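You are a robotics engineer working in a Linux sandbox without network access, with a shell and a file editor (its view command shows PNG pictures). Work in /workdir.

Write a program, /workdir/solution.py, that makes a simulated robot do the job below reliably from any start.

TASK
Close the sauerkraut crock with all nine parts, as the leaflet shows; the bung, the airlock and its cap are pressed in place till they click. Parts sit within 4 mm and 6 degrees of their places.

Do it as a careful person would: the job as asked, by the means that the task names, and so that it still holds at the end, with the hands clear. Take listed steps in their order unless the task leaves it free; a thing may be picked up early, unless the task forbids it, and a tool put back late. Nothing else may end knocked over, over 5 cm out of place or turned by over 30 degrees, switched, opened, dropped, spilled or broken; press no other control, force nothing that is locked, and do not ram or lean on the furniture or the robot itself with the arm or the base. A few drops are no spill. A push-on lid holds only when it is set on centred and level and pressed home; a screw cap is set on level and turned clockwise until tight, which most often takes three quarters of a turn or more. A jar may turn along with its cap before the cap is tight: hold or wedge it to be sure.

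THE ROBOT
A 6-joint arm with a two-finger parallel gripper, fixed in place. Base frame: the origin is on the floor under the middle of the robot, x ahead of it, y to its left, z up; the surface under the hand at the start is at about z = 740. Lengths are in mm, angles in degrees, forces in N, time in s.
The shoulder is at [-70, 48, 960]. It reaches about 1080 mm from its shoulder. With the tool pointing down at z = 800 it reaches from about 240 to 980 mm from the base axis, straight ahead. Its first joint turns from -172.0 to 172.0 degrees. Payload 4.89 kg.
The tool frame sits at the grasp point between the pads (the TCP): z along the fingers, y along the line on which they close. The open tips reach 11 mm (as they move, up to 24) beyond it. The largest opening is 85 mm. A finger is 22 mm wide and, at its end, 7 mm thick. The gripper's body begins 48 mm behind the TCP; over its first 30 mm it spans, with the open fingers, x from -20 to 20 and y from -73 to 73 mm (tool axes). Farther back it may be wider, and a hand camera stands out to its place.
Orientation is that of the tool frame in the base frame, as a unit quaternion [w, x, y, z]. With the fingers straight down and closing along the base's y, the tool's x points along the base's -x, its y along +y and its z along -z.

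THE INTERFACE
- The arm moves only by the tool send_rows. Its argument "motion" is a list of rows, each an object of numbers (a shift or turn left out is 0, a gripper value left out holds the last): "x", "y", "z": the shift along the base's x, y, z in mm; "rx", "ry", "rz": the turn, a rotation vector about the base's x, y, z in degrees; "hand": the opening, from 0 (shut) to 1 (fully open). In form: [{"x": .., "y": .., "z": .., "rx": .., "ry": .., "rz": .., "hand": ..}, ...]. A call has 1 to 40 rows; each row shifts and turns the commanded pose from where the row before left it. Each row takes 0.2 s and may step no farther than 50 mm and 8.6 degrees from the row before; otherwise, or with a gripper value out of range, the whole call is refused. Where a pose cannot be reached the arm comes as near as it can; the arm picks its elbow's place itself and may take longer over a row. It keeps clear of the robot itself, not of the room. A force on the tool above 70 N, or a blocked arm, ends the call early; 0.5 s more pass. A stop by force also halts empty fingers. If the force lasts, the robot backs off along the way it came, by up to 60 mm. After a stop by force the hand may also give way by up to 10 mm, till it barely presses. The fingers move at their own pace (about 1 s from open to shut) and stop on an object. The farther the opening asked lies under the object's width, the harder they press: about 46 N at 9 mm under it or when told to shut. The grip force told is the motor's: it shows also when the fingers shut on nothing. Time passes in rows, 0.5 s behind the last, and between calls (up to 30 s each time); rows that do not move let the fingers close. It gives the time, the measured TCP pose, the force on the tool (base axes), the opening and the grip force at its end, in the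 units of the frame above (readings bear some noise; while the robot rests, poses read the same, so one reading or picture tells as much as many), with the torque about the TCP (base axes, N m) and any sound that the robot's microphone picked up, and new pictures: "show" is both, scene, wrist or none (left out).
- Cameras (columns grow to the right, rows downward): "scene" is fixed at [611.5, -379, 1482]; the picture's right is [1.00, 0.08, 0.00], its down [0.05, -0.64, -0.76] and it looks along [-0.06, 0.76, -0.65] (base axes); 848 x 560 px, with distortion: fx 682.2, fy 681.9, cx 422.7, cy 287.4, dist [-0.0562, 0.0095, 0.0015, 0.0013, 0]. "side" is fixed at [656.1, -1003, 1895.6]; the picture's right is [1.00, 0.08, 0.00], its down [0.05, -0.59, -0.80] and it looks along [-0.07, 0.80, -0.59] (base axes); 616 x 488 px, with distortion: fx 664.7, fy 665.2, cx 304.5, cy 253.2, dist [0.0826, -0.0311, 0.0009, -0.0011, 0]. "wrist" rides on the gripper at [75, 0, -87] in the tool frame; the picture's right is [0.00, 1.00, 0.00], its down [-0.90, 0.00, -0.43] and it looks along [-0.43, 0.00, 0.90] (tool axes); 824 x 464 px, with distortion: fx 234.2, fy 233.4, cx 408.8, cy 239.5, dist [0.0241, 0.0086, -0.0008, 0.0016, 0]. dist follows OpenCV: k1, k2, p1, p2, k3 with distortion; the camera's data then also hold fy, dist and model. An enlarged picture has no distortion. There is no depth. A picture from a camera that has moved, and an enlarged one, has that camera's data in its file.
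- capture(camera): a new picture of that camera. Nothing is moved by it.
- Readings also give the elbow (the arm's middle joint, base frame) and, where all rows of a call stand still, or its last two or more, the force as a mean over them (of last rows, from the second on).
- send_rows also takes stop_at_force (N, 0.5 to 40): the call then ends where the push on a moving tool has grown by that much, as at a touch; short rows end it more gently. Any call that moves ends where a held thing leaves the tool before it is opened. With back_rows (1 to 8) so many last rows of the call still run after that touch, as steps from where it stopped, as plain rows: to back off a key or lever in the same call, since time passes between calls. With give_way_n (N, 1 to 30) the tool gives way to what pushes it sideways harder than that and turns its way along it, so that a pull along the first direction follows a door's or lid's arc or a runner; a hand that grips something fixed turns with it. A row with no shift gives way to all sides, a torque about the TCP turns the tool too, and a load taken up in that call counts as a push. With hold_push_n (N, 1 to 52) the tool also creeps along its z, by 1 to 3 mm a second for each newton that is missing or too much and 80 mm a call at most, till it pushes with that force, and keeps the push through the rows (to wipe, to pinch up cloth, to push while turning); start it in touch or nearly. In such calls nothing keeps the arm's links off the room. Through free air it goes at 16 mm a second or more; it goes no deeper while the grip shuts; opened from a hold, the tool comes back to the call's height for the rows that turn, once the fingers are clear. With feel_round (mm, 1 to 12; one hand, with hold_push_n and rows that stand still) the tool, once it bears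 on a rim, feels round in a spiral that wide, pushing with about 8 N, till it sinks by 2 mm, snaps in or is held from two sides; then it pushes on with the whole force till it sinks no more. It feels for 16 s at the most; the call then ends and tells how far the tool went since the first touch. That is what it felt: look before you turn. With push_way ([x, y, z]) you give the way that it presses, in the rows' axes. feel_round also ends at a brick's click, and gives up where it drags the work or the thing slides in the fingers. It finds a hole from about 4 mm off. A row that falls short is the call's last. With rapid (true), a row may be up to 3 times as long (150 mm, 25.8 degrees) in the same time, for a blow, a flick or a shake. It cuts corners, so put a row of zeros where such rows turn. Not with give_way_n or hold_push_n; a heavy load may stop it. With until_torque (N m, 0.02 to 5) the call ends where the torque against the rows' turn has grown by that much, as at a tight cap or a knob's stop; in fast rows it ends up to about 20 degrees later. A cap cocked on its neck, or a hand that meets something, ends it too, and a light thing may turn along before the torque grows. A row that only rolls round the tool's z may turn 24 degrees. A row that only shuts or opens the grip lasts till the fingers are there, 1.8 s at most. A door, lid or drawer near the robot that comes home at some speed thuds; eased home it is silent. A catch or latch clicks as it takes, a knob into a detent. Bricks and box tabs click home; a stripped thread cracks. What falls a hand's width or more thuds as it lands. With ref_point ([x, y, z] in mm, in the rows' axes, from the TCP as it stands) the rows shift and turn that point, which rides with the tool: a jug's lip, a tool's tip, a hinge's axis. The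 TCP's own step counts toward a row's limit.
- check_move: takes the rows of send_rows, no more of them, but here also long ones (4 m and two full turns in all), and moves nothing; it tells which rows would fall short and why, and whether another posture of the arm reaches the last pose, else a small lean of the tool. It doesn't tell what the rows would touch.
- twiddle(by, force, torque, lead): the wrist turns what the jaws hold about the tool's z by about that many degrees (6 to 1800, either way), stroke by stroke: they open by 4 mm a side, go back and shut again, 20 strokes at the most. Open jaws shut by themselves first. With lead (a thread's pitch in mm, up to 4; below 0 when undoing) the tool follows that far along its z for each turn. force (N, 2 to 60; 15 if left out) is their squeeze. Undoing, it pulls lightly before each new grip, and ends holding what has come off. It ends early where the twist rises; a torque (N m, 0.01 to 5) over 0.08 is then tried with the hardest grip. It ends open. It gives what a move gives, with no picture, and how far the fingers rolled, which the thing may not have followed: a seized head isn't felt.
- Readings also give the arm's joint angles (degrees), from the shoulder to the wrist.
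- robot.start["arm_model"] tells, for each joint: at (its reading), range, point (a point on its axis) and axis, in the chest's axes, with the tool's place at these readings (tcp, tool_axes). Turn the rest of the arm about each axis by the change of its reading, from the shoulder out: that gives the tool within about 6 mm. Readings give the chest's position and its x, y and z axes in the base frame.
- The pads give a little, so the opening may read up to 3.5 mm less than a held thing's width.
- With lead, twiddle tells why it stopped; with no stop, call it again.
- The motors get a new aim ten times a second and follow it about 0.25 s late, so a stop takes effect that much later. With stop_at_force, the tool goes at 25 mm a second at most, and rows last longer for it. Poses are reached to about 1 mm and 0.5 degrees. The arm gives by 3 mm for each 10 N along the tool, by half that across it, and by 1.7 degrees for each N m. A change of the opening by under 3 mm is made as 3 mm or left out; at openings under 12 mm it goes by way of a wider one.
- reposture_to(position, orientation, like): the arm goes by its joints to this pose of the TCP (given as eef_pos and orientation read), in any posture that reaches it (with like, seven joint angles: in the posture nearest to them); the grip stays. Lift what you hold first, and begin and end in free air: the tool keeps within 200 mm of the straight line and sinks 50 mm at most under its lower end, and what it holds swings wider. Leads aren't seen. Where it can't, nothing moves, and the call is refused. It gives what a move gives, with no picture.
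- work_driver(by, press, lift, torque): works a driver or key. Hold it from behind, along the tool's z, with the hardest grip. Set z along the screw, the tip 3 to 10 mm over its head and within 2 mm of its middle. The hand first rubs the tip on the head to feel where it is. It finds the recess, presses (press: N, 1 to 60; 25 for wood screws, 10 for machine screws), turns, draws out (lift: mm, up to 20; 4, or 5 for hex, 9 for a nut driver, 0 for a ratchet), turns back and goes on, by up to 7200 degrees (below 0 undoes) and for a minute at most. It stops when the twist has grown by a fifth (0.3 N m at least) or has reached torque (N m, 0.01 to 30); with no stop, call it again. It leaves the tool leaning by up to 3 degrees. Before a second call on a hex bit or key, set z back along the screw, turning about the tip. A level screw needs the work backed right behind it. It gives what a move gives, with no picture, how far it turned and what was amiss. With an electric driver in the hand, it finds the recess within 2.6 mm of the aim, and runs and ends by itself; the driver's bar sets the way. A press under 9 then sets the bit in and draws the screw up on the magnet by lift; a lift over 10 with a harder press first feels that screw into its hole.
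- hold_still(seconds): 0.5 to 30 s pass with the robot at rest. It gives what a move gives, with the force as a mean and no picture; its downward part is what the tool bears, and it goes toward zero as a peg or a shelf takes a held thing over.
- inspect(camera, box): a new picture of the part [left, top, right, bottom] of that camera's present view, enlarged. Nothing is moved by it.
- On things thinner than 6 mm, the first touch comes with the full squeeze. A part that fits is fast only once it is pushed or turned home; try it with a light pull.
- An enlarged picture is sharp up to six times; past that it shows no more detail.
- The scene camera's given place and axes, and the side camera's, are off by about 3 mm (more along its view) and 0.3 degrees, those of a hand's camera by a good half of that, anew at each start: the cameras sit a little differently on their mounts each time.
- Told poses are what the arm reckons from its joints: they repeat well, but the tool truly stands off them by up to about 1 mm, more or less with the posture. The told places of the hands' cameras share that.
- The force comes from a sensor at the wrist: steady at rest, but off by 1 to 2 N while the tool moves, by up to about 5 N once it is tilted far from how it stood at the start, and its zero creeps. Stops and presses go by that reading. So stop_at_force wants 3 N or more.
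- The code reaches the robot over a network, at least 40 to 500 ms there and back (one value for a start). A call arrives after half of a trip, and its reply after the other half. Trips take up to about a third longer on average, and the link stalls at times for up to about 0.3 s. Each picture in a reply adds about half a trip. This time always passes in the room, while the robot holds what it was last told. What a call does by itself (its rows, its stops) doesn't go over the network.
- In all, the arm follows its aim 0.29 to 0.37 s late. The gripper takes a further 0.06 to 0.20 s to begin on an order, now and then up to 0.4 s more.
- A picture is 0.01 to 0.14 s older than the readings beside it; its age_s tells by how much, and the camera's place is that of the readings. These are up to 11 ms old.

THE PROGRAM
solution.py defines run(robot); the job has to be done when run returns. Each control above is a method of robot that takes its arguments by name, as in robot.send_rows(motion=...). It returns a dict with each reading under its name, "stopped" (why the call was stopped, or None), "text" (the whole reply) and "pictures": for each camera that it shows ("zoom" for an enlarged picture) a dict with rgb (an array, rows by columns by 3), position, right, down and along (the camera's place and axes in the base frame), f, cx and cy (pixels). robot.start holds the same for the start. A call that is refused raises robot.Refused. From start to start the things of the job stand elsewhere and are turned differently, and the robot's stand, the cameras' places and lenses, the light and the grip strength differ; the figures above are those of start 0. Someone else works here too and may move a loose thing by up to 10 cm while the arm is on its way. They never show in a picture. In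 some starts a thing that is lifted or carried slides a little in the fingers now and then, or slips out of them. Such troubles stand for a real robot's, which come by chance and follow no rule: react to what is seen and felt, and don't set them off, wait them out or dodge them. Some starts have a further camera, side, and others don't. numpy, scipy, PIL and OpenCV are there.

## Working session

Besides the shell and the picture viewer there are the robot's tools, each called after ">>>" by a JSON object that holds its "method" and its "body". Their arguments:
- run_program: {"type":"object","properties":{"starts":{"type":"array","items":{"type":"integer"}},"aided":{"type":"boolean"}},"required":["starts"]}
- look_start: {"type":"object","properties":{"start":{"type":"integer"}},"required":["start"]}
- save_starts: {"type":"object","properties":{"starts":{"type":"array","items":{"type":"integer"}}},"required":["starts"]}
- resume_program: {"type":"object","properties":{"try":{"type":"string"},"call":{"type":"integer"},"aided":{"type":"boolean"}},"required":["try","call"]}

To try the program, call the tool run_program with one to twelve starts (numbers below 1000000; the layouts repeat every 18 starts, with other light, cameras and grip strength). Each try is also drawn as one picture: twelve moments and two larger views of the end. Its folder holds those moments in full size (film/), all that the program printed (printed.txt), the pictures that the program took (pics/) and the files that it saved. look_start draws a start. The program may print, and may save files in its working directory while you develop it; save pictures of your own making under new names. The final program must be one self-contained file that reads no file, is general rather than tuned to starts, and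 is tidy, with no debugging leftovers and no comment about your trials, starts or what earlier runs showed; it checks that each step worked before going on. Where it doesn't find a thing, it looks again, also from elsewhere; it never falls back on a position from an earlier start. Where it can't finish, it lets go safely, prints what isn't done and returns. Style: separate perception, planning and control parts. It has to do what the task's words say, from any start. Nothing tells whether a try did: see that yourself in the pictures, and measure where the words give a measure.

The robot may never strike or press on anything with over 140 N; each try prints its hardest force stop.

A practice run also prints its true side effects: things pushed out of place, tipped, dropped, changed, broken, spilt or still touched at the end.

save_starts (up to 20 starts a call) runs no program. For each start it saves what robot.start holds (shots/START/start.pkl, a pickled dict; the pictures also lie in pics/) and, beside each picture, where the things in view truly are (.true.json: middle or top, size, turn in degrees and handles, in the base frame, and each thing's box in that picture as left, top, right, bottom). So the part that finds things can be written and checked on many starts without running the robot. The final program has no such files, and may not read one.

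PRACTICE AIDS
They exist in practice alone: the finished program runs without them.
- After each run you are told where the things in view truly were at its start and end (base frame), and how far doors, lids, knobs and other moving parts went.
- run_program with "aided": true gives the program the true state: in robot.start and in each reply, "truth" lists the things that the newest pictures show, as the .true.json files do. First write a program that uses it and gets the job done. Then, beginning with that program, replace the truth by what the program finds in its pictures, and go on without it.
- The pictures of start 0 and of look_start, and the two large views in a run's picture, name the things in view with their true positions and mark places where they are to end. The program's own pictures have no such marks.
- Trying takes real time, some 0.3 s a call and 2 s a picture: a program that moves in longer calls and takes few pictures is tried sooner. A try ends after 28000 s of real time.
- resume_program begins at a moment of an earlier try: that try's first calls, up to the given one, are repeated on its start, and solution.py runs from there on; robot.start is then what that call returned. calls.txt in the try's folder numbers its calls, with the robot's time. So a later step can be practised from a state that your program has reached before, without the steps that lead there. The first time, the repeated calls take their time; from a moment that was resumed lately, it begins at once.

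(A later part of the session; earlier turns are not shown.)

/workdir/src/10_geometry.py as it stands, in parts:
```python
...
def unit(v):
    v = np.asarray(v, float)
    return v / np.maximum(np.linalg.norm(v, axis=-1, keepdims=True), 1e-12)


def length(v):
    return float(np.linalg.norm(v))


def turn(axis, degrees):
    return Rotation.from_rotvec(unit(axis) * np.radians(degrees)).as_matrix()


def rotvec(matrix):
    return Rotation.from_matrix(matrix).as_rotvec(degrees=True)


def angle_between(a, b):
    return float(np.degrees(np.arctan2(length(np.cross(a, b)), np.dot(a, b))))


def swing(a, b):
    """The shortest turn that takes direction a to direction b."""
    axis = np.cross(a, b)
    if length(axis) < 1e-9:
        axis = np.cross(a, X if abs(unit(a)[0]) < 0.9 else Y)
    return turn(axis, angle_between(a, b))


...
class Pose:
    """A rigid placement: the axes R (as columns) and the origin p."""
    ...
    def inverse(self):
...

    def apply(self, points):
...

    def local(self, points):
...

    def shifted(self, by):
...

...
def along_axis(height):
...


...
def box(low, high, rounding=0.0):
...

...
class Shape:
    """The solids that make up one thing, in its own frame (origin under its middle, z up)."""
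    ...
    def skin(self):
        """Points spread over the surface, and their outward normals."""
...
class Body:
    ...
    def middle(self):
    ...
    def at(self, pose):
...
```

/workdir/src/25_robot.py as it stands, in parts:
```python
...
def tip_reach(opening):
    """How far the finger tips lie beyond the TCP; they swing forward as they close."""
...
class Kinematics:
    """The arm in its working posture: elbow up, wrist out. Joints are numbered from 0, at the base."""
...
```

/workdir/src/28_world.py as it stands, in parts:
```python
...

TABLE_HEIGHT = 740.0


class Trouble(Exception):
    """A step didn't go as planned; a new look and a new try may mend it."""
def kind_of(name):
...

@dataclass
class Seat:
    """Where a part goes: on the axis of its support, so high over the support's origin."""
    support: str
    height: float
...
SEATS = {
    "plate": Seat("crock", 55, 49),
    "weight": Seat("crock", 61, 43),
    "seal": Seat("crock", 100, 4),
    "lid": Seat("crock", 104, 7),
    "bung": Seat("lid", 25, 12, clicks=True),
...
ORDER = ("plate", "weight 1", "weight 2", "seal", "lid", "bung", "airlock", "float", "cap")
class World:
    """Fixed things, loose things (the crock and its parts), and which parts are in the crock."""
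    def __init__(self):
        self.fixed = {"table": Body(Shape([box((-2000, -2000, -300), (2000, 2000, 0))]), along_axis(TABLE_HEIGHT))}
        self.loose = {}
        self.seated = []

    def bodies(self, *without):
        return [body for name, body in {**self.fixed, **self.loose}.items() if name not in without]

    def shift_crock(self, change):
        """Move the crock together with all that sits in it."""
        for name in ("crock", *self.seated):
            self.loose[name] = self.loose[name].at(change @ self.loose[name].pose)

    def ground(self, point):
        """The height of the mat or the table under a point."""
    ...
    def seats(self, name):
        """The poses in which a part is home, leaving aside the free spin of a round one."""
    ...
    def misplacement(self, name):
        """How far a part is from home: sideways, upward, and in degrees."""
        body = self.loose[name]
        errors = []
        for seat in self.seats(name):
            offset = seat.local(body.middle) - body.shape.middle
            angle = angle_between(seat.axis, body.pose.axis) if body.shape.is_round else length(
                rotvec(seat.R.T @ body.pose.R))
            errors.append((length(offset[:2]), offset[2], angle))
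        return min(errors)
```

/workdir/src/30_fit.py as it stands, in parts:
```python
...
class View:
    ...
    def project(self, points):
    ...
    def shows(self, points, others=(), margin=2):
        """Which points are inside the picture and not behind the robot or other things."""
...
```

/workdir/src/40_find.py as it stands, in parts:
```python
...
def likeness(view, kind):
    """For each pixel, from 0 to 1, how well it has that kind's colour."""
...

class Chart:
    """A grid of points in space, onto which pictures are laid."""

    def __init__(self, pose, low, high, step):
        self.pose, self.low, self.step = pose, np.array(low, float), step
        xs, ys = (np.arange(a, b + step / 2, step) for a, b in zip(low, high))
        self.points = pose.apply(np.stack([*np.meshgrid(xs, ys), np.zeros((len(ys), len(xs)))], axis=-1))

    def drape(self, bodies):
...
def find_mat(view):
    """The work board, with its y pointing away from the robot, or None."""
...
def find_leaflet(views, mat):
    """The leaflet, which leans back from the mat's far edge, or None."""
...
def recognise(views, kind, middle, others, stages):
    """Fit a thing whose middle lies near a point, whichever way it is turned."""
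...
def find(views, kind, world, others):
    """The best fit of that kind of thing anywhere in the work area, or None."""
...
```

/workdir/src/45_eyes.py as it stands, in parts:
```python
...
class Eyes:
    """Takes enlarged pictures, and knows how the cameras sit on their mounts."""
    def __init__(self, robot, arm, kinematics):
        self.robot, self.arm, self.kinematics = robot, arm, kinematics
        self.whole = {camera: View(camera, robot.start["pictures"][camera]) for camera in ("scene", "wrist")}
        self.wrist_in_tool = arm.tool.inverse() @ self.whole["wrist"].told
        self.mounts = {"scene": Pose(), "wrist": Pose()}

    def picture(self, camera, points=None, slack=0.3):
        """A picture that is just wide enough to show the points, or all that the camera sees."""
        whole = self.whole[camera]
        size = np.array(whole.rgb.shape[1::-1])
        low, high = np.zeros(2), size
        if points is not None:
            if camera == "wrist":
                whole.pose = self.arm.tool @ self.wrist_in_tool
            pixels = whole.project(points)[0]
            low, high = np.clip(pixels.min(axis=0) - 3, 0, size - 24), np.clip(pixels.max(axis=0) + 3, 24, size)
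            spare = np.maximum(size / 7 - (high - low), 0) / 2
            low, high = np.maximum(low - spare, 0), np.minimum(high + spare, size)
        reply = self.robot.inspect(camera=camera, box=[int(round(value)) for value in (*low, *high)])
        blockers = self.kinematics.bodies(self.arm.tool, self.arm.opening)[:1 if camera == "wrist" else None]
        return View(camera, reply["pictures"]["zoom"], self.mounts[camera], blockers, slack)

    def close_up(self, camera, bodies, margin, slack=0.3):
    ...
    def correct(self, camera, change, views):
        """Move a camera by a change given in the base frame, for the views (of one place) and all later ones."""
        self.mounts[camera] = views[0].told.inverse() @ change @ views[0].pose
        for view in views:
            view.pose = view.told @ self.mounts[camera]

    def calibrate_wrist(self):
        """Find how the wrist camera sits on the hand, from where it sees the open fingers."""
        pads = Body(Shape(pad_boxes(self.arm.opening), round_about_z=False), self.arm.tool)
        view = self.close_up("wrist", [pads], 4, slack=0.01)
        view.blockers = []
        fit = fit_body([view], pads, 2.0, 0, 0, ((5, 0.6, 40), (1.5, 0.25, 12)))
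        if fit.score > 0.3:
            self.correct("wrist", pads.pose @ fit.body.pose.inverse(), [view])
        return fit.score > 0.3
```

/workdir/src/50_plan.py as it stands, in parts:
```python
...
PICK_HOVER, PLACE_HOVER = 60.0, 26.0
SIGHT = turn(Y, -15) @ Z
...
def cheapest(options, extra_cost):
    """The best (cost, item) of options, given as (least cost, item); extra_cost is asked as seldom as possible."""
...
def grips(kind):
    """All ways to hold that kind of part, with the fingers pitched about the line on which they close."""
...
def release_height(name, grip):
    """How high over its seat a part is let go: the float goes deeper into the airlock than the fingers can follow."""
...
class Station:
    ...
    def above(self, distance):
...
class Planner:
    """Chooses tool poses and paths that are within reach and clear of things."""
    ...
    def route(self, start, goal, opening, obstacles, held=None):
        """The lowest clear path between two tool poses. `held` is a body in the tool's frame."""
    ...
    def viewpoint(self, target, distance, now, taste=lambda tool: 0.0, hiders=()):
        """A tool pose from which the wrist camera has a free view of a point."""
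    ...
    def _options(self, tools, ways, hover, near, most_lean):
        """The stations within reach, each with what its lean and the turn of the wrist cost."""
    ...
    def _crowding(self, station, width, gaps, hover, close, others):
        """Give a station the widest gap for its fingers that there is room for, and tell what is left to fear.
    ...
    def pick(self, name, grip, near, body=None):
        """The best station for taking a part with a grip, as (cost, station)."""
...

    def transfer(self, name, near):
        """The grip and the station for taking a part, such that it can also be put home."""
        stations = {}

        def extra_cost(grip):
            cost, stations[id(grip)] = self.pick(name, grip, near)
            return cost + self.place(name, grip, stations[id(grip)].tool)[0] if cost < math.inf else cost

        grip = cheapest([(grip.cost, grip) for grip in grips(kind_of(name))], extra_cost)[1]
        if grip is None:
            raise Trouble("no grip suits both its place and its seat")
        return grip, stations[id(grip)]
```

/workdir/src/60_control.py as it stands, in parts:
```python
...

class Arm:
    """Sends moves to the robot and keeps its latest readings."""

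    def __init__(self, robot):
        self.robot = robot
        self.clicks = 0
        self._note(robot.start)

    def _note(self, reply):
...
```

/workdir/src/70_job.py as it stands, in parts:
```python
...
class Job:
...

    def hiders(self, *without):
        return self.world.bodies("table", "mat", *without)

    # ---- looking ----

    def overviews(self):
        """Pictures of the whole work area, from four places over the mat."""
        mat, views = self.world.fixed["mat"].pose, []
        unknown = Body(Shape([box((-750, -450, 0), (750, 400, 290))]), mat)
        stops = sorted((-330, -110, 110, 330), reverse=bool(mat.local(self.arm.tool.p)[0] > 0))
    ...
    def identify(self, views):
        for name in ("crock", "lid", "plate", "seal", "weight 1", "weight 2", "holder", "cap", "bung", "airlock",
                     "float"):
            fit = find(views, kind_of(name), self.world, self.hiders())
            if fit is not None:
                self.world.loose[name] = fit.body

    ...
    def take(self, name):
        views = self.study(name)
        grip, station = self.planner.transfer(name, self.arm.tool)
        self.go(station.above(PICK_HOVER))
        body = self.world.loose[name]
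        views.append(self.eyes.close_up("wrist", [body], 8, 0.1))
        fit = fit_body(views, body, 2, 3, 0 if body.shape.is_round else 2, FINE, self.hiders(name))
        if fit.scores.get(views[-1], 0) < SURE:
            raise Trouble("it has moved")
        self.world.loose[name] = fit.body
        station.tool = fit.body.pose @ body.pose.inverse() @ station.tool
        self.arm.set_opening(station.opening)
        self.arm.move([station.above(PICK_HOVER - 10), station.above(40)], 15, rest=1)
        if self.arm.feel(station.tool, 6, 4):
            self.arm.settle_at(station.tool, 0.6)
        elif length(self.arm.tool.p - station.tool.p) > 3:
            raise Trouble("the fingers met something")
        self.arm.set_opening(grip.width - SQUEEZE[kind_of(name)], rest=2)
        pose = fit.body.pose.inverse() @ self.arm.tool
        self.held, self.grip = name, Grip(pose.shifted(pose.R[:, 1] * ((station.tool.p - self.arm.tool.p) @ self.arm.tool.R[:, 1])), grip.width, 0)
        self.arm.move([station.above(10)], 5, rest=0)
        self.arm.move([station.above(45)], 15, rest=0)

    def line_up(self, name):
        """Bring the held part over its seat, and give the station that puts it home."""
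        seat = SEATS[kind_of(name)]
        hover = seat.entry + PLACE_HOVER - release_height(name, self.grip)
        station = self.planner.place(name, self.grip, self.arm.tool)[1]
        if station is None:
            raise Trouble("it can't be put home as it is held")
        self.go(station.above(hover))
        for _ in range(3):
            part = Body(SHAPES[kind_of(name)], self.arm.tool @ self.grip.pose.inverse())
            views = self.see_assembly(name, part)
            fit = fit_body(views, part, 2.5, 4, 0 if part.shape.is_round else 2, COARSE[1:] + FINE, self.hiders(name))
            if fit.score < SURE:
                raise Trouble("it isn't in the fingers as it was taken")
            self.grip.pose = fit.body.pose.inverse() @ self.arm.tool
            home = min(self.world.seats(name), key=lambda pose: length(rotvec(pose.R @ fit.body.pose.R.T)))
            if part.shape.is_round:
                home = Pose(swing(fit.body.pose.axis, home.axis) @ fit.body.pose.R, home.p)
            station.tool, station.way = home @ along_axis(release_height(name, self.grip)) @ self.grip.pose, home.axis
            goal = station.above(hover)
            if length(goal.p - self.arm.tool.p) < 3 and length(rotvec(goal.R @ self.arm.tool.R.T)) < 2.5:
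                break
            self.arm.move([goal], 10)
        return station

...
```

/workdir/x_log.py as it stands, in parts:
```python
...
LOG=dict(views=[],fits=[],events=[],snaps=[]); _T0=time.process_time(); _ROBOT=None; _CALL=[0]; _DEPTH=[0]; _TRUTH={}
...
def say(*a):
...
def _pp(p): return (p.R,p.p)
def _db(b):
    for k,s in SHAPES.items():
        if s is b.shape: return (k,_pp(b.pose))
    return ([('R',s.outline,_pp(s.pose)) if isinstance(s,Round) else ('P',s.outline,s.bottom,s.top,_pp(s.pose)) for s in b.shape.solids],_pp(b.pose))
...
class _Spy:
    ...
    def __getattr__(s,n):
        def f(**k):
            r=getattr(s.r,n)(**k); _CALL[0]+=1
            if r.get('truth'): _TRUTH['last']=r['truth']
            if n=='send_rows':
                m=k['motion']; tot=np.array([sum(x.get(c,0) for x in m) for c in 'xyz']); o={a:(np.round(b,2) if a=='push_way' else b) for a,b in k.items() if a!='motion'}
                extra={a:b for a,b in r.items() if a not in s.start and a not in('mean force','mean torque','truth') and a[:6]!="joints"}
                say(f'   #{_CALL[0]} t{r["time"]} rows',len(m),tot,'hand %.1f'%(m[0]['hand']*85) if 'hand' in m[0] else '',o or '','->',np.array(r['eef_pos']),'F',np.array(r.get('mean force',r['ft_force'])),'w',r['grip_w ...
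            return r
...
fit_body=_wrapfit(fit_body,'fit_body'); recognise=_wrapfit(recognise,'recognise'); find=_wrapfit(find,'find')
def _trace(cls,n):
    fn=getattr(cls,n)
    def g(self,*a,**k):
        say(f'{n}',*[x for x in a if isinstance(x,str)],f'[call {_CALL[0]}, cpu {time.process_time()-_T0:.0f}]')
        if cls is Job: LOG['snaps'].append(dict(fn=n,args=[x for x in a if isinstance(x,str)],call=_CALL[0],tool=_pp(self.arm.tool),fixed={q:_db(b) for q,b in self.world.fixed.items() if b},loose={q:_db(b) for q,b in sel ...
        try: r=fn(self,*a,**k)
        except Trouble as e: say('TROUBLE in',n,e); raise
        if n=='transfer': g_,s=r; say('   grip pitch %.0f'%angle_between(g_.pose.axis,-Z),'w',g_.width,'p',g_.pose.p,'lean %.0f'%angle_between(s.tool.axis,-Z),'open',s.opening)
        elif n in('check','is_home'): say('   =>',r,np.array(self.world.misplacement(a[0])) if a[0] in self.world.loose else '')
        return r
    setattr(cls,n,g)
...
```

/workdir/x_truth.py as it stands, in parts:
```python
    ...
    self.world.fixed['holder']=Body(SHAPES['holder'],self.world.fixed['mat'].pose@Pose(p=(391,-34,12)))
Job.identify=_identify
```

```bash
cd /workdir
python3 - <<'E'
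def sub(f,a,b):
    s=open(f).read(); assert a in s,(f,a); open(f,'w').write(s.replace(a,b))
sub('src/10_geometry.py','''@dataclass
class Body:''','''class Squashed(Shape):
    """A soft shape, pressed to a share of its width along its y."""

    def __init__(self, shape, share):
        super().__init__(shape.solids)
        self.scale = np.array([1, share, 1])

    def edges(self, eye, step):
        points, tangents, outward, weight = Shape(self.solids).edges(eye / self.scale, step)
        return points * self.scale, unit(tangents * self.scale), outward, weight

    def hides(self, eye, points):
        return super().hides(eye / self.scale, points / self.scale)


@dataclass
class Body:''')
sub('src/28_world.py','''        self.seated = []

''','''        self.seated = []
        self.held = None    # the name of the part in the hand
        self.grip = None

''')
sub('src/28_world.py','''    def shift_crock(self''','''    def hiders(self, *without):
        return self.bodies("table", "mat", *without)

    def carry(self, tool):
        """Put the held part where the hand has it."""
        if self.held:
            self.loose[self.held] = Body(SHAPES[kind_of(self.held)], tool @ self.grip.pose.inverse())

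    def shift_crock(self''')
sub('src/28_world.py','''        return min(errors)
''','''        return min(errors, key=lambda error: error[0])

    def is_home(self, name):
        sideways, upward, angle = self.misplacement(name)
        return math.hypot(sideways, upward) < HOME_DISTANCE and angle < HOME_ANGLE

    def is_entered(self, name):
        """Whether a part that clicks sits in the mouth of its seat, ready to be pressed."""
        seat, (sideways, upward, angle) = SEATS[kind_of(name)], self.misplacement(name)
        return seat.clicks and sideways < 4 and upward < seat.entry - 1.2 and angle < 9
''')
sub('src/28_world.py','''TABLE_HEIGHT = 740.0
''','''TABLE_HEIGHT = 740.0
HOME_DISTANCE, HOME_ANGLE = 3.2, 4.5
''')
sub('src/45_eyes.py','''        blockers = self.kinematics''','''        self.arm.listen(reply)
        blockers = self.kinematics''')
sub('src/40_find.py','''class Chart:''','''def colour_share(views, body, kind, others):
    """How much of what the views show of a body has that kind's colour."""
    found = []
    normals = body.shape.skin[1] @ body.pose.R.T
    for view in views:
        facing = np.sum(normals * unit(view.pose.p - body.points), axis=1) > 0.3
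        points = (body.points + 0.3 * normals)[facing]
        columns, rows = view.project(points[view.shows(points, [body, *others])])[0].astype(int).T
        found.append(likeness(view, kind)[rows, columns])
    return float(np.concatenate(found).sum() / max(sum(map(len, found)), 5))


class Chart:''')
# planner
sub('src/50_plan.py','''    def transfer(self, name, near):
        """The grip and the station for taking a part, such that it can also be put home."""
        stations = {}

        def extra_cost(grip):
            cost, stations[id(grip)] = self.pick(name, grip, near)
            return cost + self.place(name, grip, stations[id(grip)].tool)[0] if cost < math.inf else cost

        grip = cheapest([(grip.cost, grip) for grip in grips(kind_of(name))], extra_cost)[1]
        if grip is None:
            raise Trouble("no grip suits both its place and its seat")
        return grip, stations[id(grip)]
''','''    def free_spot(self, name):
        """The point of the mat that is farthest from other things, and within easy reach."""
        points = self.world.fixed["mat"].pose.apply(
            [(x, y, MAT_HEIGHT) for x in range(-320, 321, 20) for y in range(-60, 41, 20)])
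        room = np.min([body.distance(points + 10 * Z, 200) for body in self.world.hiders(name)], axis=0)
        return points[np.argmax(np.minimum(room, 160) - 0.2 * np.linalg.norm(points - self.kinematics.base, axis=1))]

    def rest(self, name, grip, near):
        """The best station for setting a held part down on the mat, the right way up if it can be."""
        kind, spot = kind_of(name), self.free_spot(name)
        options = []
        for yaw, pitch in itertools.product(range(0, 360, 30), range(-60, 61, 5)):
            tool = Pose(turn(Z, yaw) @ turn(Y, pitch) @ FINGERS_DOWN)
            part = Body(SHAPES[kind], tool @ grip.pose.inverse())
            tool = tool.shifted(spot - np.r_[part.middle[:2], part.points[:, 2].min()])
            askew = min(abs(part.tilt - tilt) / 6 + 3 * rank for rank, tilt in enumerate(RESTING_TILTS.get(kind, (0,))))
            options += [(cost + askew, station) for cost, station in self._options([tool], [Z], PICK_HOVER, near, 62)]

        def extra_cost(station):
            close = [Body(SHAPES[kind], station.tool @ grip.pose.inverse()), self.world.fixed["mat"]]
            return self._crowding(station, grip.width, (12,), PICK_HOVER, close, self.world.hiders(name))

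        return cheapest(options, extra_cost)

    def transfer(self, name, near, goal):
        """The grip and the station for taking a part, such that `goal` (place or rest) finds a station for it."""
        stations = {}

        def extra_cost(grip):
            cost, stations[id(grip)] = self.pick(name, grip, near)
            return cost + goal(name, grip, stations[id(grip)].tool)[0] if cost < math.inf else cost

        grip = cheapest([(grip.cost, grip) for grip in grips(kind_of(name))], extra_cost)[1]
        return grip, stations.get(id(grip))

    def press(self, name, near):
        """The station at which the finger tips lie on top of a part, square to its seat."""
        part, axis, opening = self.world.loose[name], self.world.seats(name)[0].axis, PRESS_OPENINGS[name]
        tip = part.pose.apply(part.shape.height * Z) + tip_reach(opening) * axis
        tools = [Pose(swing(Z, axis) @ turn(Z, spin) @ FINGERS_DOWN, tip) for spin in range(0, 360, 15)]
        obstacles = self.world.bodies(name, "crock", *self.world.seated)
        station = cheapest(self._options(tools, [axis] * len(tools), PICK_HOVER, near, 30),
                           lambda option: 25 - self.room(option.tool, FULL_OPENING, obstacles))[1]
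        if station is None:
            raise Trouble("it can't be reached from above")
        station.opening = opening
        return station
''')
sub('src/50_plan.py','''

@dataclass
class Grip:''','''PRESS_OPENINGS = {"bung": 8.0, "airlock": 24.0, "cap": 14.0}
RESTING_TILTS = {"bung": (0, 75), "airlock": (90,), "float": (0, 90)}


@dataclass
class Grip:''')
s=open('src/60_control.py').read()
s=s[:s.index('class Arm')]+'''STILL = {"x": 0.0}
GIVE = 0.35                 # mm for each newton, a little less than the arm truly gives


class Arm:
    """Sends moves to the robot and keeps its latest readings."""

    def __init__(self, robot):
        self.robot = robot
        self.snaps = 0
        self._note(robot.start)

    def listen(self, reply):
        self.snaps += any(sound in str(reply.get("heard")) for sound in ("snap", "click"))

    def _note(self, reply):
        w, x, y, z = reply["orientation"]
        self.tool = Pose(Rotation.from_quat([x, y, z, w]).as_matrix(), reply["eef_pos"])
        self.opening = reply["grip_width"]
        self.squeeze = reply["finger_force"]
        self.force = np.array(reply.get("mean force", reply["ft_force"]))
        self.stopped = reply["stopped"] or next((key for key in reply if key.startswith("out of reach")), None)
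        self.listen(reply)

    def _send(self, rows, **options):
        for first in range(0, len(rows), 40):
            try:
                self._note(self.robot.send_rows(motion=rows[first:first + 40], **options))
            except self.robot.Refused as refusal:
                self.stopped = str(refusal)
            if self.stopped:
                return False
        return True

    def _rows(self, poses, pace):
        rows, last = [], self.tool
        for pose in poses:
            shift, spin = pose.p - last.p, rotvec(pose.R @ last.R.T)
            count = math.ceil(max(length(shift) / pace, length(spin) / min(8.0, pace / 3), 1e-6))
            rows += [dict(zip(("x", "y", "z", "rx", "ry", "rz"), (np.r_[shift, spin] / count).tolist()))] * count
            last = pose
        return rows

    def move(self, poses, pace=45.0, rest=3):
        """Move through free air, by `pace` mm a row at most."""
        if not self._send(self._rows(poses, pace) + [STILL] * rest):
            raise Trouble(self.stopped)

    def nudge(self, shift):
        self.move([self.tool.shifted(shift)], 4, rest=2)

    def settle_at(self, pose, tolerance=0.45):
        """Make small moves till the joints' friction no longer keeps the tool off a pose."""
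        for _ in range(3):
            if length(pose.p - self.tool.p) > tolerance:
                self.nudge(0.75 * (pose.p - self.tool.p))

    def feel(self, pose, force, pace):
        """Move toward a pose, but stop at a touch; tell whether the way was free."""
        if self._send(self._rows([pose], pace), stop_at_force=force):
            return True
        if "as much as was asked" not in self.stopped:
            raise Trouble(self.stopped)
        return False

    def press(self, way, force, travel, unloaded):
        """Push step by step, giving way to the sides, till a snap, a force or a travel; then ease off.

        `unloaded` is the reading of the force in free air.
        """
        start, snaps = self.tool.p, self.snaps
        for _ in range(40):
            push = (unloaded - self.force) @ way
            if self.snaps > snaps or push > force or (self.tool.p - start) @ way > travel:
                break
            sideways = self.force - unloaded + push * way
            self.nudge(np.clip(GIVE * (force - push), 1, 2.5) * way + GIVE / 3 * sideways)
        self.ease_off(way, unloaded)

    def feel_round(self, way, unloaded):
        """Let a held part that bears on a rim find its opening."""
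        self._send([STILL] * 5, hold_push_n=10, push_way=way.tolist(), feel_round=3)
        self.ease_off(way, unloaded)

    def ease_off(self, way, unloaded):
        """Take the load off the arm, so that it doesn't spring on when the fingers let go."""
        for _ in range(5):
            load = self.force - unloaded
            if length(load) > 3:
                self.nudge(GIVE / 3 * (load + 2 * (load @ way) * way))

    def set_opening(self, opening, rest=1):
        self._send([{"hand": float(np.clip(opening / FULL_OPENING, 0, 1))}] + [STILL] * rest)


class Mover:
    """Takes the hand, with what it holds, to a pose by a clear path."""

    def __init__(self, arm, world, planner):
        self.arm, self.world, self.planner = arm, world, planner
        self.way_out = None     # where to back off to from a tight place

    def back_off(self):
        if self.way_out is not None:
            offset = self.way_out - self.arm.tool.p
            self.arm.move([self.arm.tool.shifted(unit(offset) * min(length(offset), 18))], 6, rest=0)
            self.arm.move([Pose(self.arm.tool.R, self.way_out)], 20, rest=2)
            self.way_out = None
            self.world.carry(self.arm.tool)

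    def go(self, tool, headroom=45.0):
        """Paths keep over `headroom`, since something may have been put in the way."""
        self.back_off()
        world = self.world
        carried = world.held and Body(SHAPES[kind_of(world.held)], world.grip.pose.inverse())
        unknown = Body(Shape([box((-750, -450, 0), (750, 400, headroom))]), world.fixed["mat"].pose)
        path = self.planner.route(self.arm.tool, tool, self.arm.opening, world.bodies(world.held) + [unknown], carried)
        try:
            self.arm.move(path)
        finally:
            world.carry(self.arm.tool)
'''
open('src/60_control.py','w').write(s)
E
cat > src/65_lookout.py <<'E'
# ======================================================================================
# Skills: looking from the right places
# ======================================================================================

SURE = 0.36                 # the least score of a fit that is believed
CLOSE = COARSE[1:] + FINE


class CrockMoved(Trouble):
    """The crock isn't seen where it was."""


class Lookout:
    """Moves the hand camera about, and keeps the world's picture up to date."""

    def __init__(self, world, eyes, planner, mover):
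        self.world, self.eyes, self.planner, self.mover, self.arm = world, eyes, planner, mover, mover.arm

    def overviews(self):
        """Pictures of the whole work area, from four places over the mat."""
        mat, views = self.world.fixed["mat"].pose, []
        stops = sorted((-330, -110, 110, 330), reverse=bool(mat.local(self.arm.tool.p)[0] > 0))
        for i, along in enumerate(stops):
            self.mover.go(self.planner.viewpoint(mat.apply((along, -55, 0)), 480, self.arm.tool,
                                                 lambda tool: 9 * (1 - abs(tool.R[:, 1] @ mat.R[:, 0]))), 290)
            if not self.eyes.is_calibrated:
                self.eyes.calibrate_wrist(views)
            for near, far in ((-310, -60), (-60, 200)):
                views.append(self.eyes.picture("wrist", mat.apply([(along, near, 0), (along, far, 0)]), 0.8))
            along = stops[i - 2] * 1.15
            views.append(self.eyes.picture("scene", mat.apply(
                [(along + a, b, 0) for a in (-140, 140) for b in (-300, 190)]), 1.5))
        return views

    def survey(self):
        """Find the mat, the leaflet and the loose things."""
        world = self.world
        mat = find_mat(self.eyes.picture("scene")) or find_mat(self.eyes.picture("wrist"))
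        if mat is None:
            raise Trouble("the work board isn't in sight")
        world.fixed["mat"] = mat
        views = self.overviews()
        wrist, scene = ([view for view in views if view.camera == camera] for camera in ("wrist", "scene"))
        stages = ((14, 3, 30), (5, 1.2, 12), (2, 0.7, 1))
        mat = world.fixed["mat"] = fit_body(wrist, mat, (6, 6, 0), 0, 1, stages).body
        seen = fit_body(scene, mat, (6, 6, 2), 0.2, 0.3, stages).body
        self.eyes.correct("scene", mat.pose @ seen.pose.inverse(), scene)
        leaflet = find_leaflet(views, mat)
        if leaflet is not None:
            world.fixed["leaflet"] = leaflet
        self.identify(views)

    def identify(self, views):
        for name in ("crock", "lid", "plate", "seal", "weight 1", "weight 2", "holder", "cap", "bung", "airlock",
                     "float"):
            self.spot(name, views)

    def spot(self, name, views):
        """Find a thing anywhere in the views; tell whether it was found."""
        world = self.world
        moving = [name] + (world.seated if name == "crock" else [])
        fit = find(views, kind_of(name), world, world.hiders(*moving))
        if fit is None or fit.score < SURE:
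            return False
        self._update(name, fit.body)
        return True

    def _update(self, name, body):
        if name == "crock" and name in self.world.loose:
            old = self.world.loose[name].pose
            pose = body.pose if old.R[:, 0] @ body.pose.R[:, 0] > 0 else body.pose @ Pose(turn(Z, 180))
            self.world.shift_crock(pose @ old.inverse())
        else:
            self.world.loose[name] = body

    def search(self, name):
        """Look for a thing around the place where it was, and then everywhere."""
        last = self.world.loose.get(name)
        if last is not None:
            place = np.r_[last.middle[:2], self.world.ground(last.middle) + 20]
            self.mover.go(self.planner.viewpoint(place, 400, self.arm.tool), 130)
            around = place + [(x, y, 0) for x in (-150, 150) for y in (-150, 150)]
            if self.spot(name, [self.eyes.picture("wrist", around, 0.6), self.eyes.picture("scene", around, 1.2)]):
                return
        if not self.spot(name, self.overviews()):
            raise Trouble("it isn't in sight")

    def study(self, name):
        """Take a close look at a loose thing, and give the views that show it."""
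        body, hiders = self.world.loose[name], self.world.hiders(name)

        def taste(tool):
            return 12 * abs(abs(tool.R @ SIGHT @ body.pose.axis) - 0.65) if 50 < body.tilt < 130 else 0.0

        distance = max(200, 2.6 * body.shape.radius) + (130 if self.world.held else 0)
        self.mover.go(self.planner.viewpoint(body.middle, distance, self.arm.tool, taste, hiders))
        views = [self.eyes.close_up("wrist", [body], 16), self.eyes.close_up("scene", [body], 16, 1.2)]
        fit = recognise(views, kind_of(name), body.middle, self.world.hiders(name), CLOSE)
        if fit.score < SURE:
            raise Trouble("it isn't where it was")
        self._update(name, fit.body)
        return views

    def find_and_study(self, name, is_lost=False):
        if name in self.world.loose and not is_lost:
            try:
                return self.study(name)
            except Trouble as trouble:
                print(f"{name}: {trouble}; looking again")
        self.search(name)
        return self.study(name)

    def study_crock(self):
        """Measure the crock from two sides, and set the scene camera by it."""
        views = self.find_and_study("crock")
        crock, first = self.world.loose["crock"], views[0].pose.p
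        self.mover.go(self.planner.viewpoint(crock.middle + 30 * Z, 390 if self.world.held else 260, self.arm.tool,
                                             lambda tool: -length(tool.apply(CAMERA_PLACE) - first) / 60))
        views.append(self.eyes.close_up("wrist", [crock], 8))
        fit = fit_body(views, crock, 2, 2, 2, FINE, self.world.hiders("crock"))
        self._update("crock", fit.body)
        if views[1] in fit.shifts:
            self.eyes.correct("scene", Pose(p=-fit.shifts[views[1]]), views[1:2])

    def confirm(self, name, views):
        """A last look at a part under the hand; gives how far it lies from where it was thought to."""
        body = self.world.loose[name]
        view = self.eyes.close_up("wrist", [body], 8, 0.1)
        fit = fit_body([*views, view], body, 2, 3, 0 if body.shape.is_round else 2, FINE, self.world.hiders(name))
        if fit.scores.get(view, 0) < min(SURE, 0.6 * fit.score):
            raise Trouble("it has been moved")
        self.world.loose[name] = fit.body
        return fit.body.pose @ body.pose.inverse()

    def see_at_seat(self, name):
        """Measure a part that is over or in its seat, and its support in the same pictures."""
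        world, support = self.world, SEATS[kind_of(name)].support
        part, base = world.loose[name], world.loose[support]
        mouth = Body(SHAPES["cap"], base.pose @ along_axis(base.shape.height - 16))
        shown = [part, mouth if support in ("lid", "bung") else base]
        views = [self.eyes.close_up("wrist", shown, 7, 0.05), self.eyes.close_up("scene", shown, 9, 0.6)]
        fit = fit_body(views, base, (2, 2, 0.8), 0.7, 0 if base.shape.is_round else 0.5, CLOSE, world.hiders(support))
        if fit.score < SURE:
            raise CrockMoved("the crock isn't where it was")
        world.shift_crock(Pose(p=fit.body.middle - base.middle))
        world.loose[support] = fit.body
        if views[1] in fit.shifts:
            self.eyes.correct("scene", Pose(p=-fit.shifts[views[1]]), views[1:])
        views[1].slack = 0.25

        shape = part.shape
        if world.held == "bung":
            part = Body(Squashed(shape, min(1.0, (self.arm.opening + 0.5) / shape.size[1])), part.pose)
        spin = 0 if shape.is_round else 2
        fit = fit_body(views, part, 2.5, 4, spin, CLOSE, world.hiders(name))
        if fit.score < 1.25 * SURE:
            wide = fit_body(views, part, 6, 10, 3 * spin, ((18, 3, 60),) + COARSE + FINE, world.hiders(name))
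            fit = max(fit, wide, key=lambda one: one.score)
        if fit.score < SURE:
            return False
        world.loose[name] = Body(shape, fit.body.pose)
        return True
E
cat > src/70_handler.py <<'E'
# ======================================================================================
# Skills: taking, putting and pressing
# ======================================================================================

SQUEEZE = {"plate": 10, "weight": 10, "seal": 6, "lid": 10, "bung": 8, "airlock": 7, "float": 5, "cap": 6}
START_PUSH = {"bung": 22.0, "airlock": 16.0}    # while still in the fingers; other parts need less
LIGHT_PUSH, FULL_PUSH = 7.0, 56.0


class BadHold(Trouble):
    """The part has to be set down and taken anew."""


class Handler:
    """Moves one part at a time."""

    def __init__(self, world, planner, mover, lookout):
        self.world, self.planner, self.mover, self.lookout, self.arm = world, planner, mover, lookout, mover.arm

    def is_holding(self):
        world = self.world
        return bool(world.held) and self.arm.squeeze > 4 and (
            self.arm.opening > world.grip.width - SQUEEZE[kind_of(world.held)] + 1.2)

    def take(self, name, grip, station, views):
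        arm, world = self.arm, self.world
        self.mover.go(station.above(PICK_HOVER))
        station.tool = self.lookout.confirm(name, views) @ station.tool
        arm.set_opening(station.opening)
        self.mover.way_out = station.above(PICK_HOVER).p
        arm.move([station.above(PICK_HOVER - 10), station.above(40)], 15, rest=1)
        if arm.feel(station.tool, 6, 4):
            arm.settle_at(station.tool, 0.7)
        elif length(arm.tool.p - station.tool.p) > 3:
            raise Trouble("the fingers met something")
        arm.set_opening(grip.width - SQUEEZE[kind_of(name)], rest=2)
        closing = arm.tool.R[:, 1]
        centred = arm.tool.shifted(closing * ((station.tool.p - arm.tool.p) @ closing))
        world.held, world.grip = name, Grip(world.loose[name].pose.inverse() @ centred, grip.width, grip.cost)
        if not self.is_holding() or arm.opening > grip.width + 2.5:
            world.held = None
            arm.set_opening(station.opening)
            raise Trouble("the fingers didn't close on it as they should")
        self.mover.back_off()

    def line_up(self, name):
        """Bring the held part over its seat, and give the station that puts it home."""
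        arm, world = self.arm, self.world
        station = self.planner.place(name, world.grip, arm.tool)[1]
        if station is None:
            raise BadHold("it can't be put home as it is held")
        hover = SEATS[kind_of(name)].entry + PLACE_HOVER - release_height(name, world.grip)
        self.mover.go(station.above(hover))
        for _ in range(4):
            if not self.is_holding():
                raise Trouble("it slipped out")
            if not self.lookout.see_at_seat(name):
                raise BadHold("it isn't in the fingers as it was taken")
            part = world.loose[name]
            world.grip.pose = part.pose.inverse() @ arm.tool
            home = min(world.seats(name), key=lambda pose: length(rotvec(pose.R @ part.pose.R.T)))
            if part.shape.is_round:
                home = Pose(swing(part.pose.axis, home.axis) @ part.pose.R, home.p)
            station.tool = home @ along_axis(release_height(name, world.grip)) @ world.grip.pose
            station.way = home.axis
            goal = station.above(hover)
            if length(goal.p - arm.tool.p) < 3 and length(rotvec(goal.R @ arm.tool.R.T)) < 2.5:
                return station
            arm.move([goal], 10)
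            world.carry(arm.tool)
        raise BadHold("it keeps shifting in the fingers")

    def put(self, name, is_retry):
        """Lower the held part into its seat and let go."""
        arm, seat = self.arm, SEATS[kind_of(name)]
        station = self.line_up(name)
        raised = release_height(name, self.world.grip)
        depth, down = seat.entry - raised, -station.way

        def left():
            return (station.tool.p - arm.tool.p) @ down

        self.mover.way_out = station.above(depth + PLACE_HOVER).p
        arm.move([station.above(depth + 8)], 8, rest=1)
        arm.settle_at(station.above(depth + 8))
        unloaded = arm.force
        if depth < 25 or arm.feel(station.above(8), 4, 2.5):
            arm.feel(station.above(0 if raised else -6), 4, 1)
        allowed = depth - 3 if seat.clicks else 2.0
        if left() > 1.2 and (seat.clicks or left() < 10):
            arm.press(down, START_PUSH.get(name, LIGHT_PUSH), left() - 0.5, unloaded)
        if left() > allowed and is_retry:
            arm.feel_round(down, unloaded)
        if left() > allowed:
            raise Trouble("it doesn't go in")
        self.let_go(station, depth + PLACE_HOVER + 35)
        self.world.loose[name] = self.world.loose[name].at(self.world.loose[name].pose.shifted(raised * down))

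    def let_go(self, station, clearance):
        self.world.carry(self.arm.tool)
        self.world.held = None
        self.arm.set_opening(station.opening)
        self.mover.way_out = station.above(clearance).p
        self.mover.back_off()
        self.arm.set_opening(FULL_OPENING)

    def set_down(self):
        """Put the held part on a free piece of the mat."""
        station = self.planner.rest(self.world.held, self.world.grip, self.arm.tool)[1]
        if station is None:
            raise Trouble("there is no place to set it down")
        self.mover.go(station.above(PICK_HOVER))
        self.mover.way_out = station.above(PICK_HOVER).p
        self.arm.feel(station.above(-10), 4, 2)
        self.let_go(station, PICK_HOVER)

    def press_home(self, name):
        """Press a part into its seat with the finger tips, till it snaps."""
        arm = self.arm
        station = self.planner.press(name, arm.tool)
        self.mover.go(station.above(30))
        arm.set_opening(station.opening)
        self.mover.way_out = station.above(40).p
        arm.move([station.above(8)], 8, rest=1)
        arm.settle_at(station.above(8))
        unloaded = arm.force
        if not arm.feel(station.above(-6), 4, 1):
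            arm.press(-station.way, FULL_PUSH, self.world.misplacement(name)[1] + 6, unloaded)
        part = self.world.loose[name]
        sunk = np.clip((station.tool.p - arm.tool.p) @ station.way, 0, max(0, self.world.misplacement(name)[1]))
        self.world.loose[name] = part.at(part.pose.shifted(-sunk * station.way))
        self.mover.back_off()
        arm.set_opening(FULL_OPENING)
E
rm src/70_job.py; cat > src/80_job.py <<'E'
# ======================================================================================
# The job
# ======================================================================================

TRIES = 8                   # for each part


class Job:
    """Puts the parts in one after the other, and goes on only when the last one is seen to be home."""

    def __init__(self, robot):
        kinematics = Kinematics(robot.start)
        self.world, self.arm = World(), Arm(robot)
        self.eyes = Eyes(robot, self.arm, kinematics)
        self.planner = Planner(self.world, kinematics, self.eyes.whole["scene"].pose.p)
        self.mover = Mover(self.arm, self.world, self.planner)
        self.lookout = Lookout(self.world, self.eyes, self.planner, self.mover)
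        self.handler = Handler(self.world, self.planner, self.mover, self.lookout)

    def fetch(self, name, is_lost):
        """Get a part into the hand, unless it sits in its seat. If need be, it is laid out better first."""
        for _ in range(3):
            views = self.lookout.find_and_study(name, is_lost)
            if self.world.is_home(name) or self.world.is_entered(name):
                return
            for goal in (self.planner.place, self.planner.rest):
                grip, station = self.planner.transfer(name, self.arm.tool, goal)
                if grip is not None:
                    break
            else:
                raise Trouble("there is no way to take it")
            self.handler.take(name, grip, station, views)
            if goal == self.planner.place:
                return
            self.handler.set_down()
        raise Trouble("no grip suits both its place and its seat")

    def secure(self, name, snaps):
        """See that a part is home; press it if it has to click and hasn't since `snaps` were counted."""
        for _ in range(3):
            if not self.lookout.see_at_seat(name):
                raise Trouble("it isn't in its seat")
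            if self.world.is_home(name) and (self.arm.snaps > snaps or not SEATS[kind_of(name)].clicks):
                return
            if not self.world.is_entered(name):
                raise Trouble("it sits badly")
            self.handler.press_home(name)
        raise Trouble("it doesn't click")

    def recover(self, trouble):
        """Bring the hand and the world's picture in order after a trouble; tell whether a part was lost."""
        is_lost = bool(self.world.held) and not self.handler.is_holding()
        if is_lost:
            self.world.carry(self.arm.tool)
            self.world.held = None
        self.mover.back_off()
        if not self.world.held:
            self.arm.set_opening(FULL_OPENING)
        if isinstance(trouble, CrockMoved):
            self.lookout.study_crock()
        elif isinstance(trouble, BadHold) and self.world.held:
            self.handler.set_down()
        return is_lost

    def install(self, name):
        snaps, trouble = self.arm.snaps, None
        for _ in range(TRIES):
            try:
                is_lost = trouble is not None and self.recover(trouble)
                is_retry = bool(self.world.held)
                if not is_retry:
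                    self.fetch(name, is_lost)
                if self.world.held:
                    self.handler.put(name, is_retry)
                self.secure(name, snaps)
                self.world.seated.append(name)
                return
            except Trouble as new_trouble:
                trouble = new_trouble
                print(f"{name}: {trouble}")
        raise Trouble(f"gave up on the {name}")

    def retire(self):
        """Set down what the hand still holds, and lift the hand clear of everything."""
        self.mover.back_off()
        if self.handler.is_holding():
            self.handler.set_down()
        self.arm.set_opening(FULL_OPENING)
        self.arm.move([self.arm.tool.shifted(Z * max(0, TABLE_HEIGHT + 340 - self.arm.tool.p[2]))])

    def run(self):
        try:
            self.lookout.survey()
            self.lookout.study_crock()
            for name in ORDER:
                self.install(name)
        except Trouble as trouble:
            print(f"Stopping: {trouble}.")
        try:
            self.retire()
        except Trouble as trouble:
            print(f"The hand couldn't draw back: {trouble}.")
        missing = [name for name in ORDER if name not in self.world.seated]
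        print(f"Not done: {', '.join(missing)}." if missing else "The crock is closed.")


def run(robot):
    Job(robot).run()
E
python3 - <<'E'
def sub(f,a,b):
    s=open(f).read(); assert a in s,(f,a); open(f,'w').write(s.replace(a,b))
sub('/workdir/src/45_eyes.py','''        self.mounts = {"scene": Pose(), "wrist": Pose()}
''','''        self.mounts = {"scene": Pose(), "wrist": Pose()}
        self.is_calibrated = False
''')
sub('/workdir/src/45_eyes.py','def calibrate_wrist(self):','def calibrate_wrist(self, earlier):')
sub('/workdir/src/45_eyes.py','''        if fit.score > 0.3:
            self.correct("wrist", pads.pose @ fit.body.pose.inverse(), [view])
        return fit.score > 0.3
''','''        self.is_calibrated = fit.score > 0.42
        if self.is_calibrated:
            self.correct("wrist", pads.pose @ fit.body.pose.inverse(),
                         [view] + [other for other in earlier if other.camera == "wrist"])
''')
sub('/workdir/src/45_eyes.py','for the views (of one place) and all later ones.','as seen in the first view; for these and later views.')
sub('/workdir/src/45_eyes.py','Move a camera by a change given in the base frame, as seen in the first view; for these and later views.','Move a camera on its mount by a change in the base frame of the first view, for these and later views.')
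sub('/workdir/src/10_geometry.py','''        self.scale = np.array([1, share, 1])
''','''        self.whole, self.scale = shape, np.array([1, share, 1])
''')
sub('/workdir/src/10_geometry.py','Shape(self.solids).edges(eye / self.scale, step)','self.whole.edges(eye / self.scale, step)')
sub('/workdir/src/10_geometry.py','return super().hides(eye / self.scale','return self.whole.hides(eye / self.scale')
f='/workdir/x_log.py'; s=open(f).read()
s=s[:s.index('def _trace')]+'''_JOB=[None]
def _trace(cls,n):
    fn=getattr(cls,n)
    def g(self,*a,**k):
        say(f'{n}',*[x for x in a if isinstance(x,(str,Trouble))],f'[call {_CALL[0]}, cpu {time.process_time()-_T0:.0f}]'); J=_JOB[0]; W=J.world
        LOG['snaps'].append(dict(fn=n,args=[x for x in a if isinstance(x,str)],call=_CALL[0],nfit=len(LOG['fits']),tool=_pp(J.arm.tool),w=J.arm.opening,fixed={q:_db(b) for q,b in W.fixed.items() if b},loose={q:_db(b) for q,b in W.loose.items()},seated=list(W.seated),mounts={q:_pp(m) for q,m in J.eyes.mounts.items()},held=W.held,grip=W.grip and (_pp(W.grip.pose),W.grip.width)))
        try: r=fn(self,*a,**k)
        except Trouble as e:
            if not hasattr(e,'told'): say('TROUBLE in',n,e); e.told=1
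            raise
        if n=='transfer' and r[0]: g_,s=r; say('   grip pitch %.0f'%angle_between(g_.pose.axis,-Z),'w',g_.width,'p',g_.pose.p,'lean %.0f'%angle_between(s.tool.axis,-Z),'open',s.opening)
        elif n=='see_at_seat' and not W.held: say('   =>',a[0],r,np.array(W.misplacement(a[0])))
        return r
    setattr(cls,n,g)
for _c in (Job,Lookout,Handler):
    for _n,_f in list(vars(_c).items()):
        if callable(_f) and _n not in('run','is_holding','find_and_study','let_go','identify') and not _n.startswith('_'): _trace(_c,_n)
_trace(Planner,'transfer')
_print=print
def print(*a): say('PRINT',*a); _print(*a)
def run(robot):
    LOG['start']={k:v for k,v in robot.start.items() if k!='pictures'}
    try: _JOB[0]=Job(_Spy(robot)); _JOB[0].run()
    except Exception as e: say(traceback.format_exc()); print('EXC',repr(e))
    finally: say('end cpu',time.process_time()-_T0); pickle.dump(LOG,open('log.pkl','wb'))
'''
s=s.replace('''extra={a:b for a,b in r.items() if a not in s.start and a not in('mean force','mean torque','truth') and a[:6]!="joints"}''','''extra={a:b for a,b in r.items() if a not in s.start and a not in('mean force','mean torque','truth') and a[:4] not in('join','stop')}''')
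s=s.replace('''(r['stopped'] or '')[:75].replace('the force on the tool changed by as much as was asked; the','TOUCH')''','''('TOUCH' if 'as was asked' in (r['stopped'] or '') else (r['stopped'] or '')[:100])''')
s=s.replace('''def _db(b):
''','''def _db(b):
    if isinstance(b.shape,Squashed): return ('bung',_pp(b.pose))
''')
open(f,'w').write(s)
sub('/workdir/x_truth.py','self.hiders()','self.world.hiders()'); sub('/workdir/x_truth.py','Job.identify','Lookout.identify')
E
cat > lg.sh <<'E'
#!/bin/bash
# lg.sh RUN from-regex [nlines]
grep -v "^see_at\|^transfer\|^confirm\|rows 3 \[ *-\?0\.[0-9]* *-\?[01]\.[0-9]* *-\?[01]\.[0-9]* *\]" $(ls -d runs/$1 runs/$1* 2>/dev/null | head -1)/log.txt | sed 's/stop_at_force/saf/; s/array//' | awk -v r="$2" '$0~r{p=1} p' | cut -c1-190 | head -${3:-60}
E
python3 build.py x_log.py x_truth.py
```

```text
1978 lines
```

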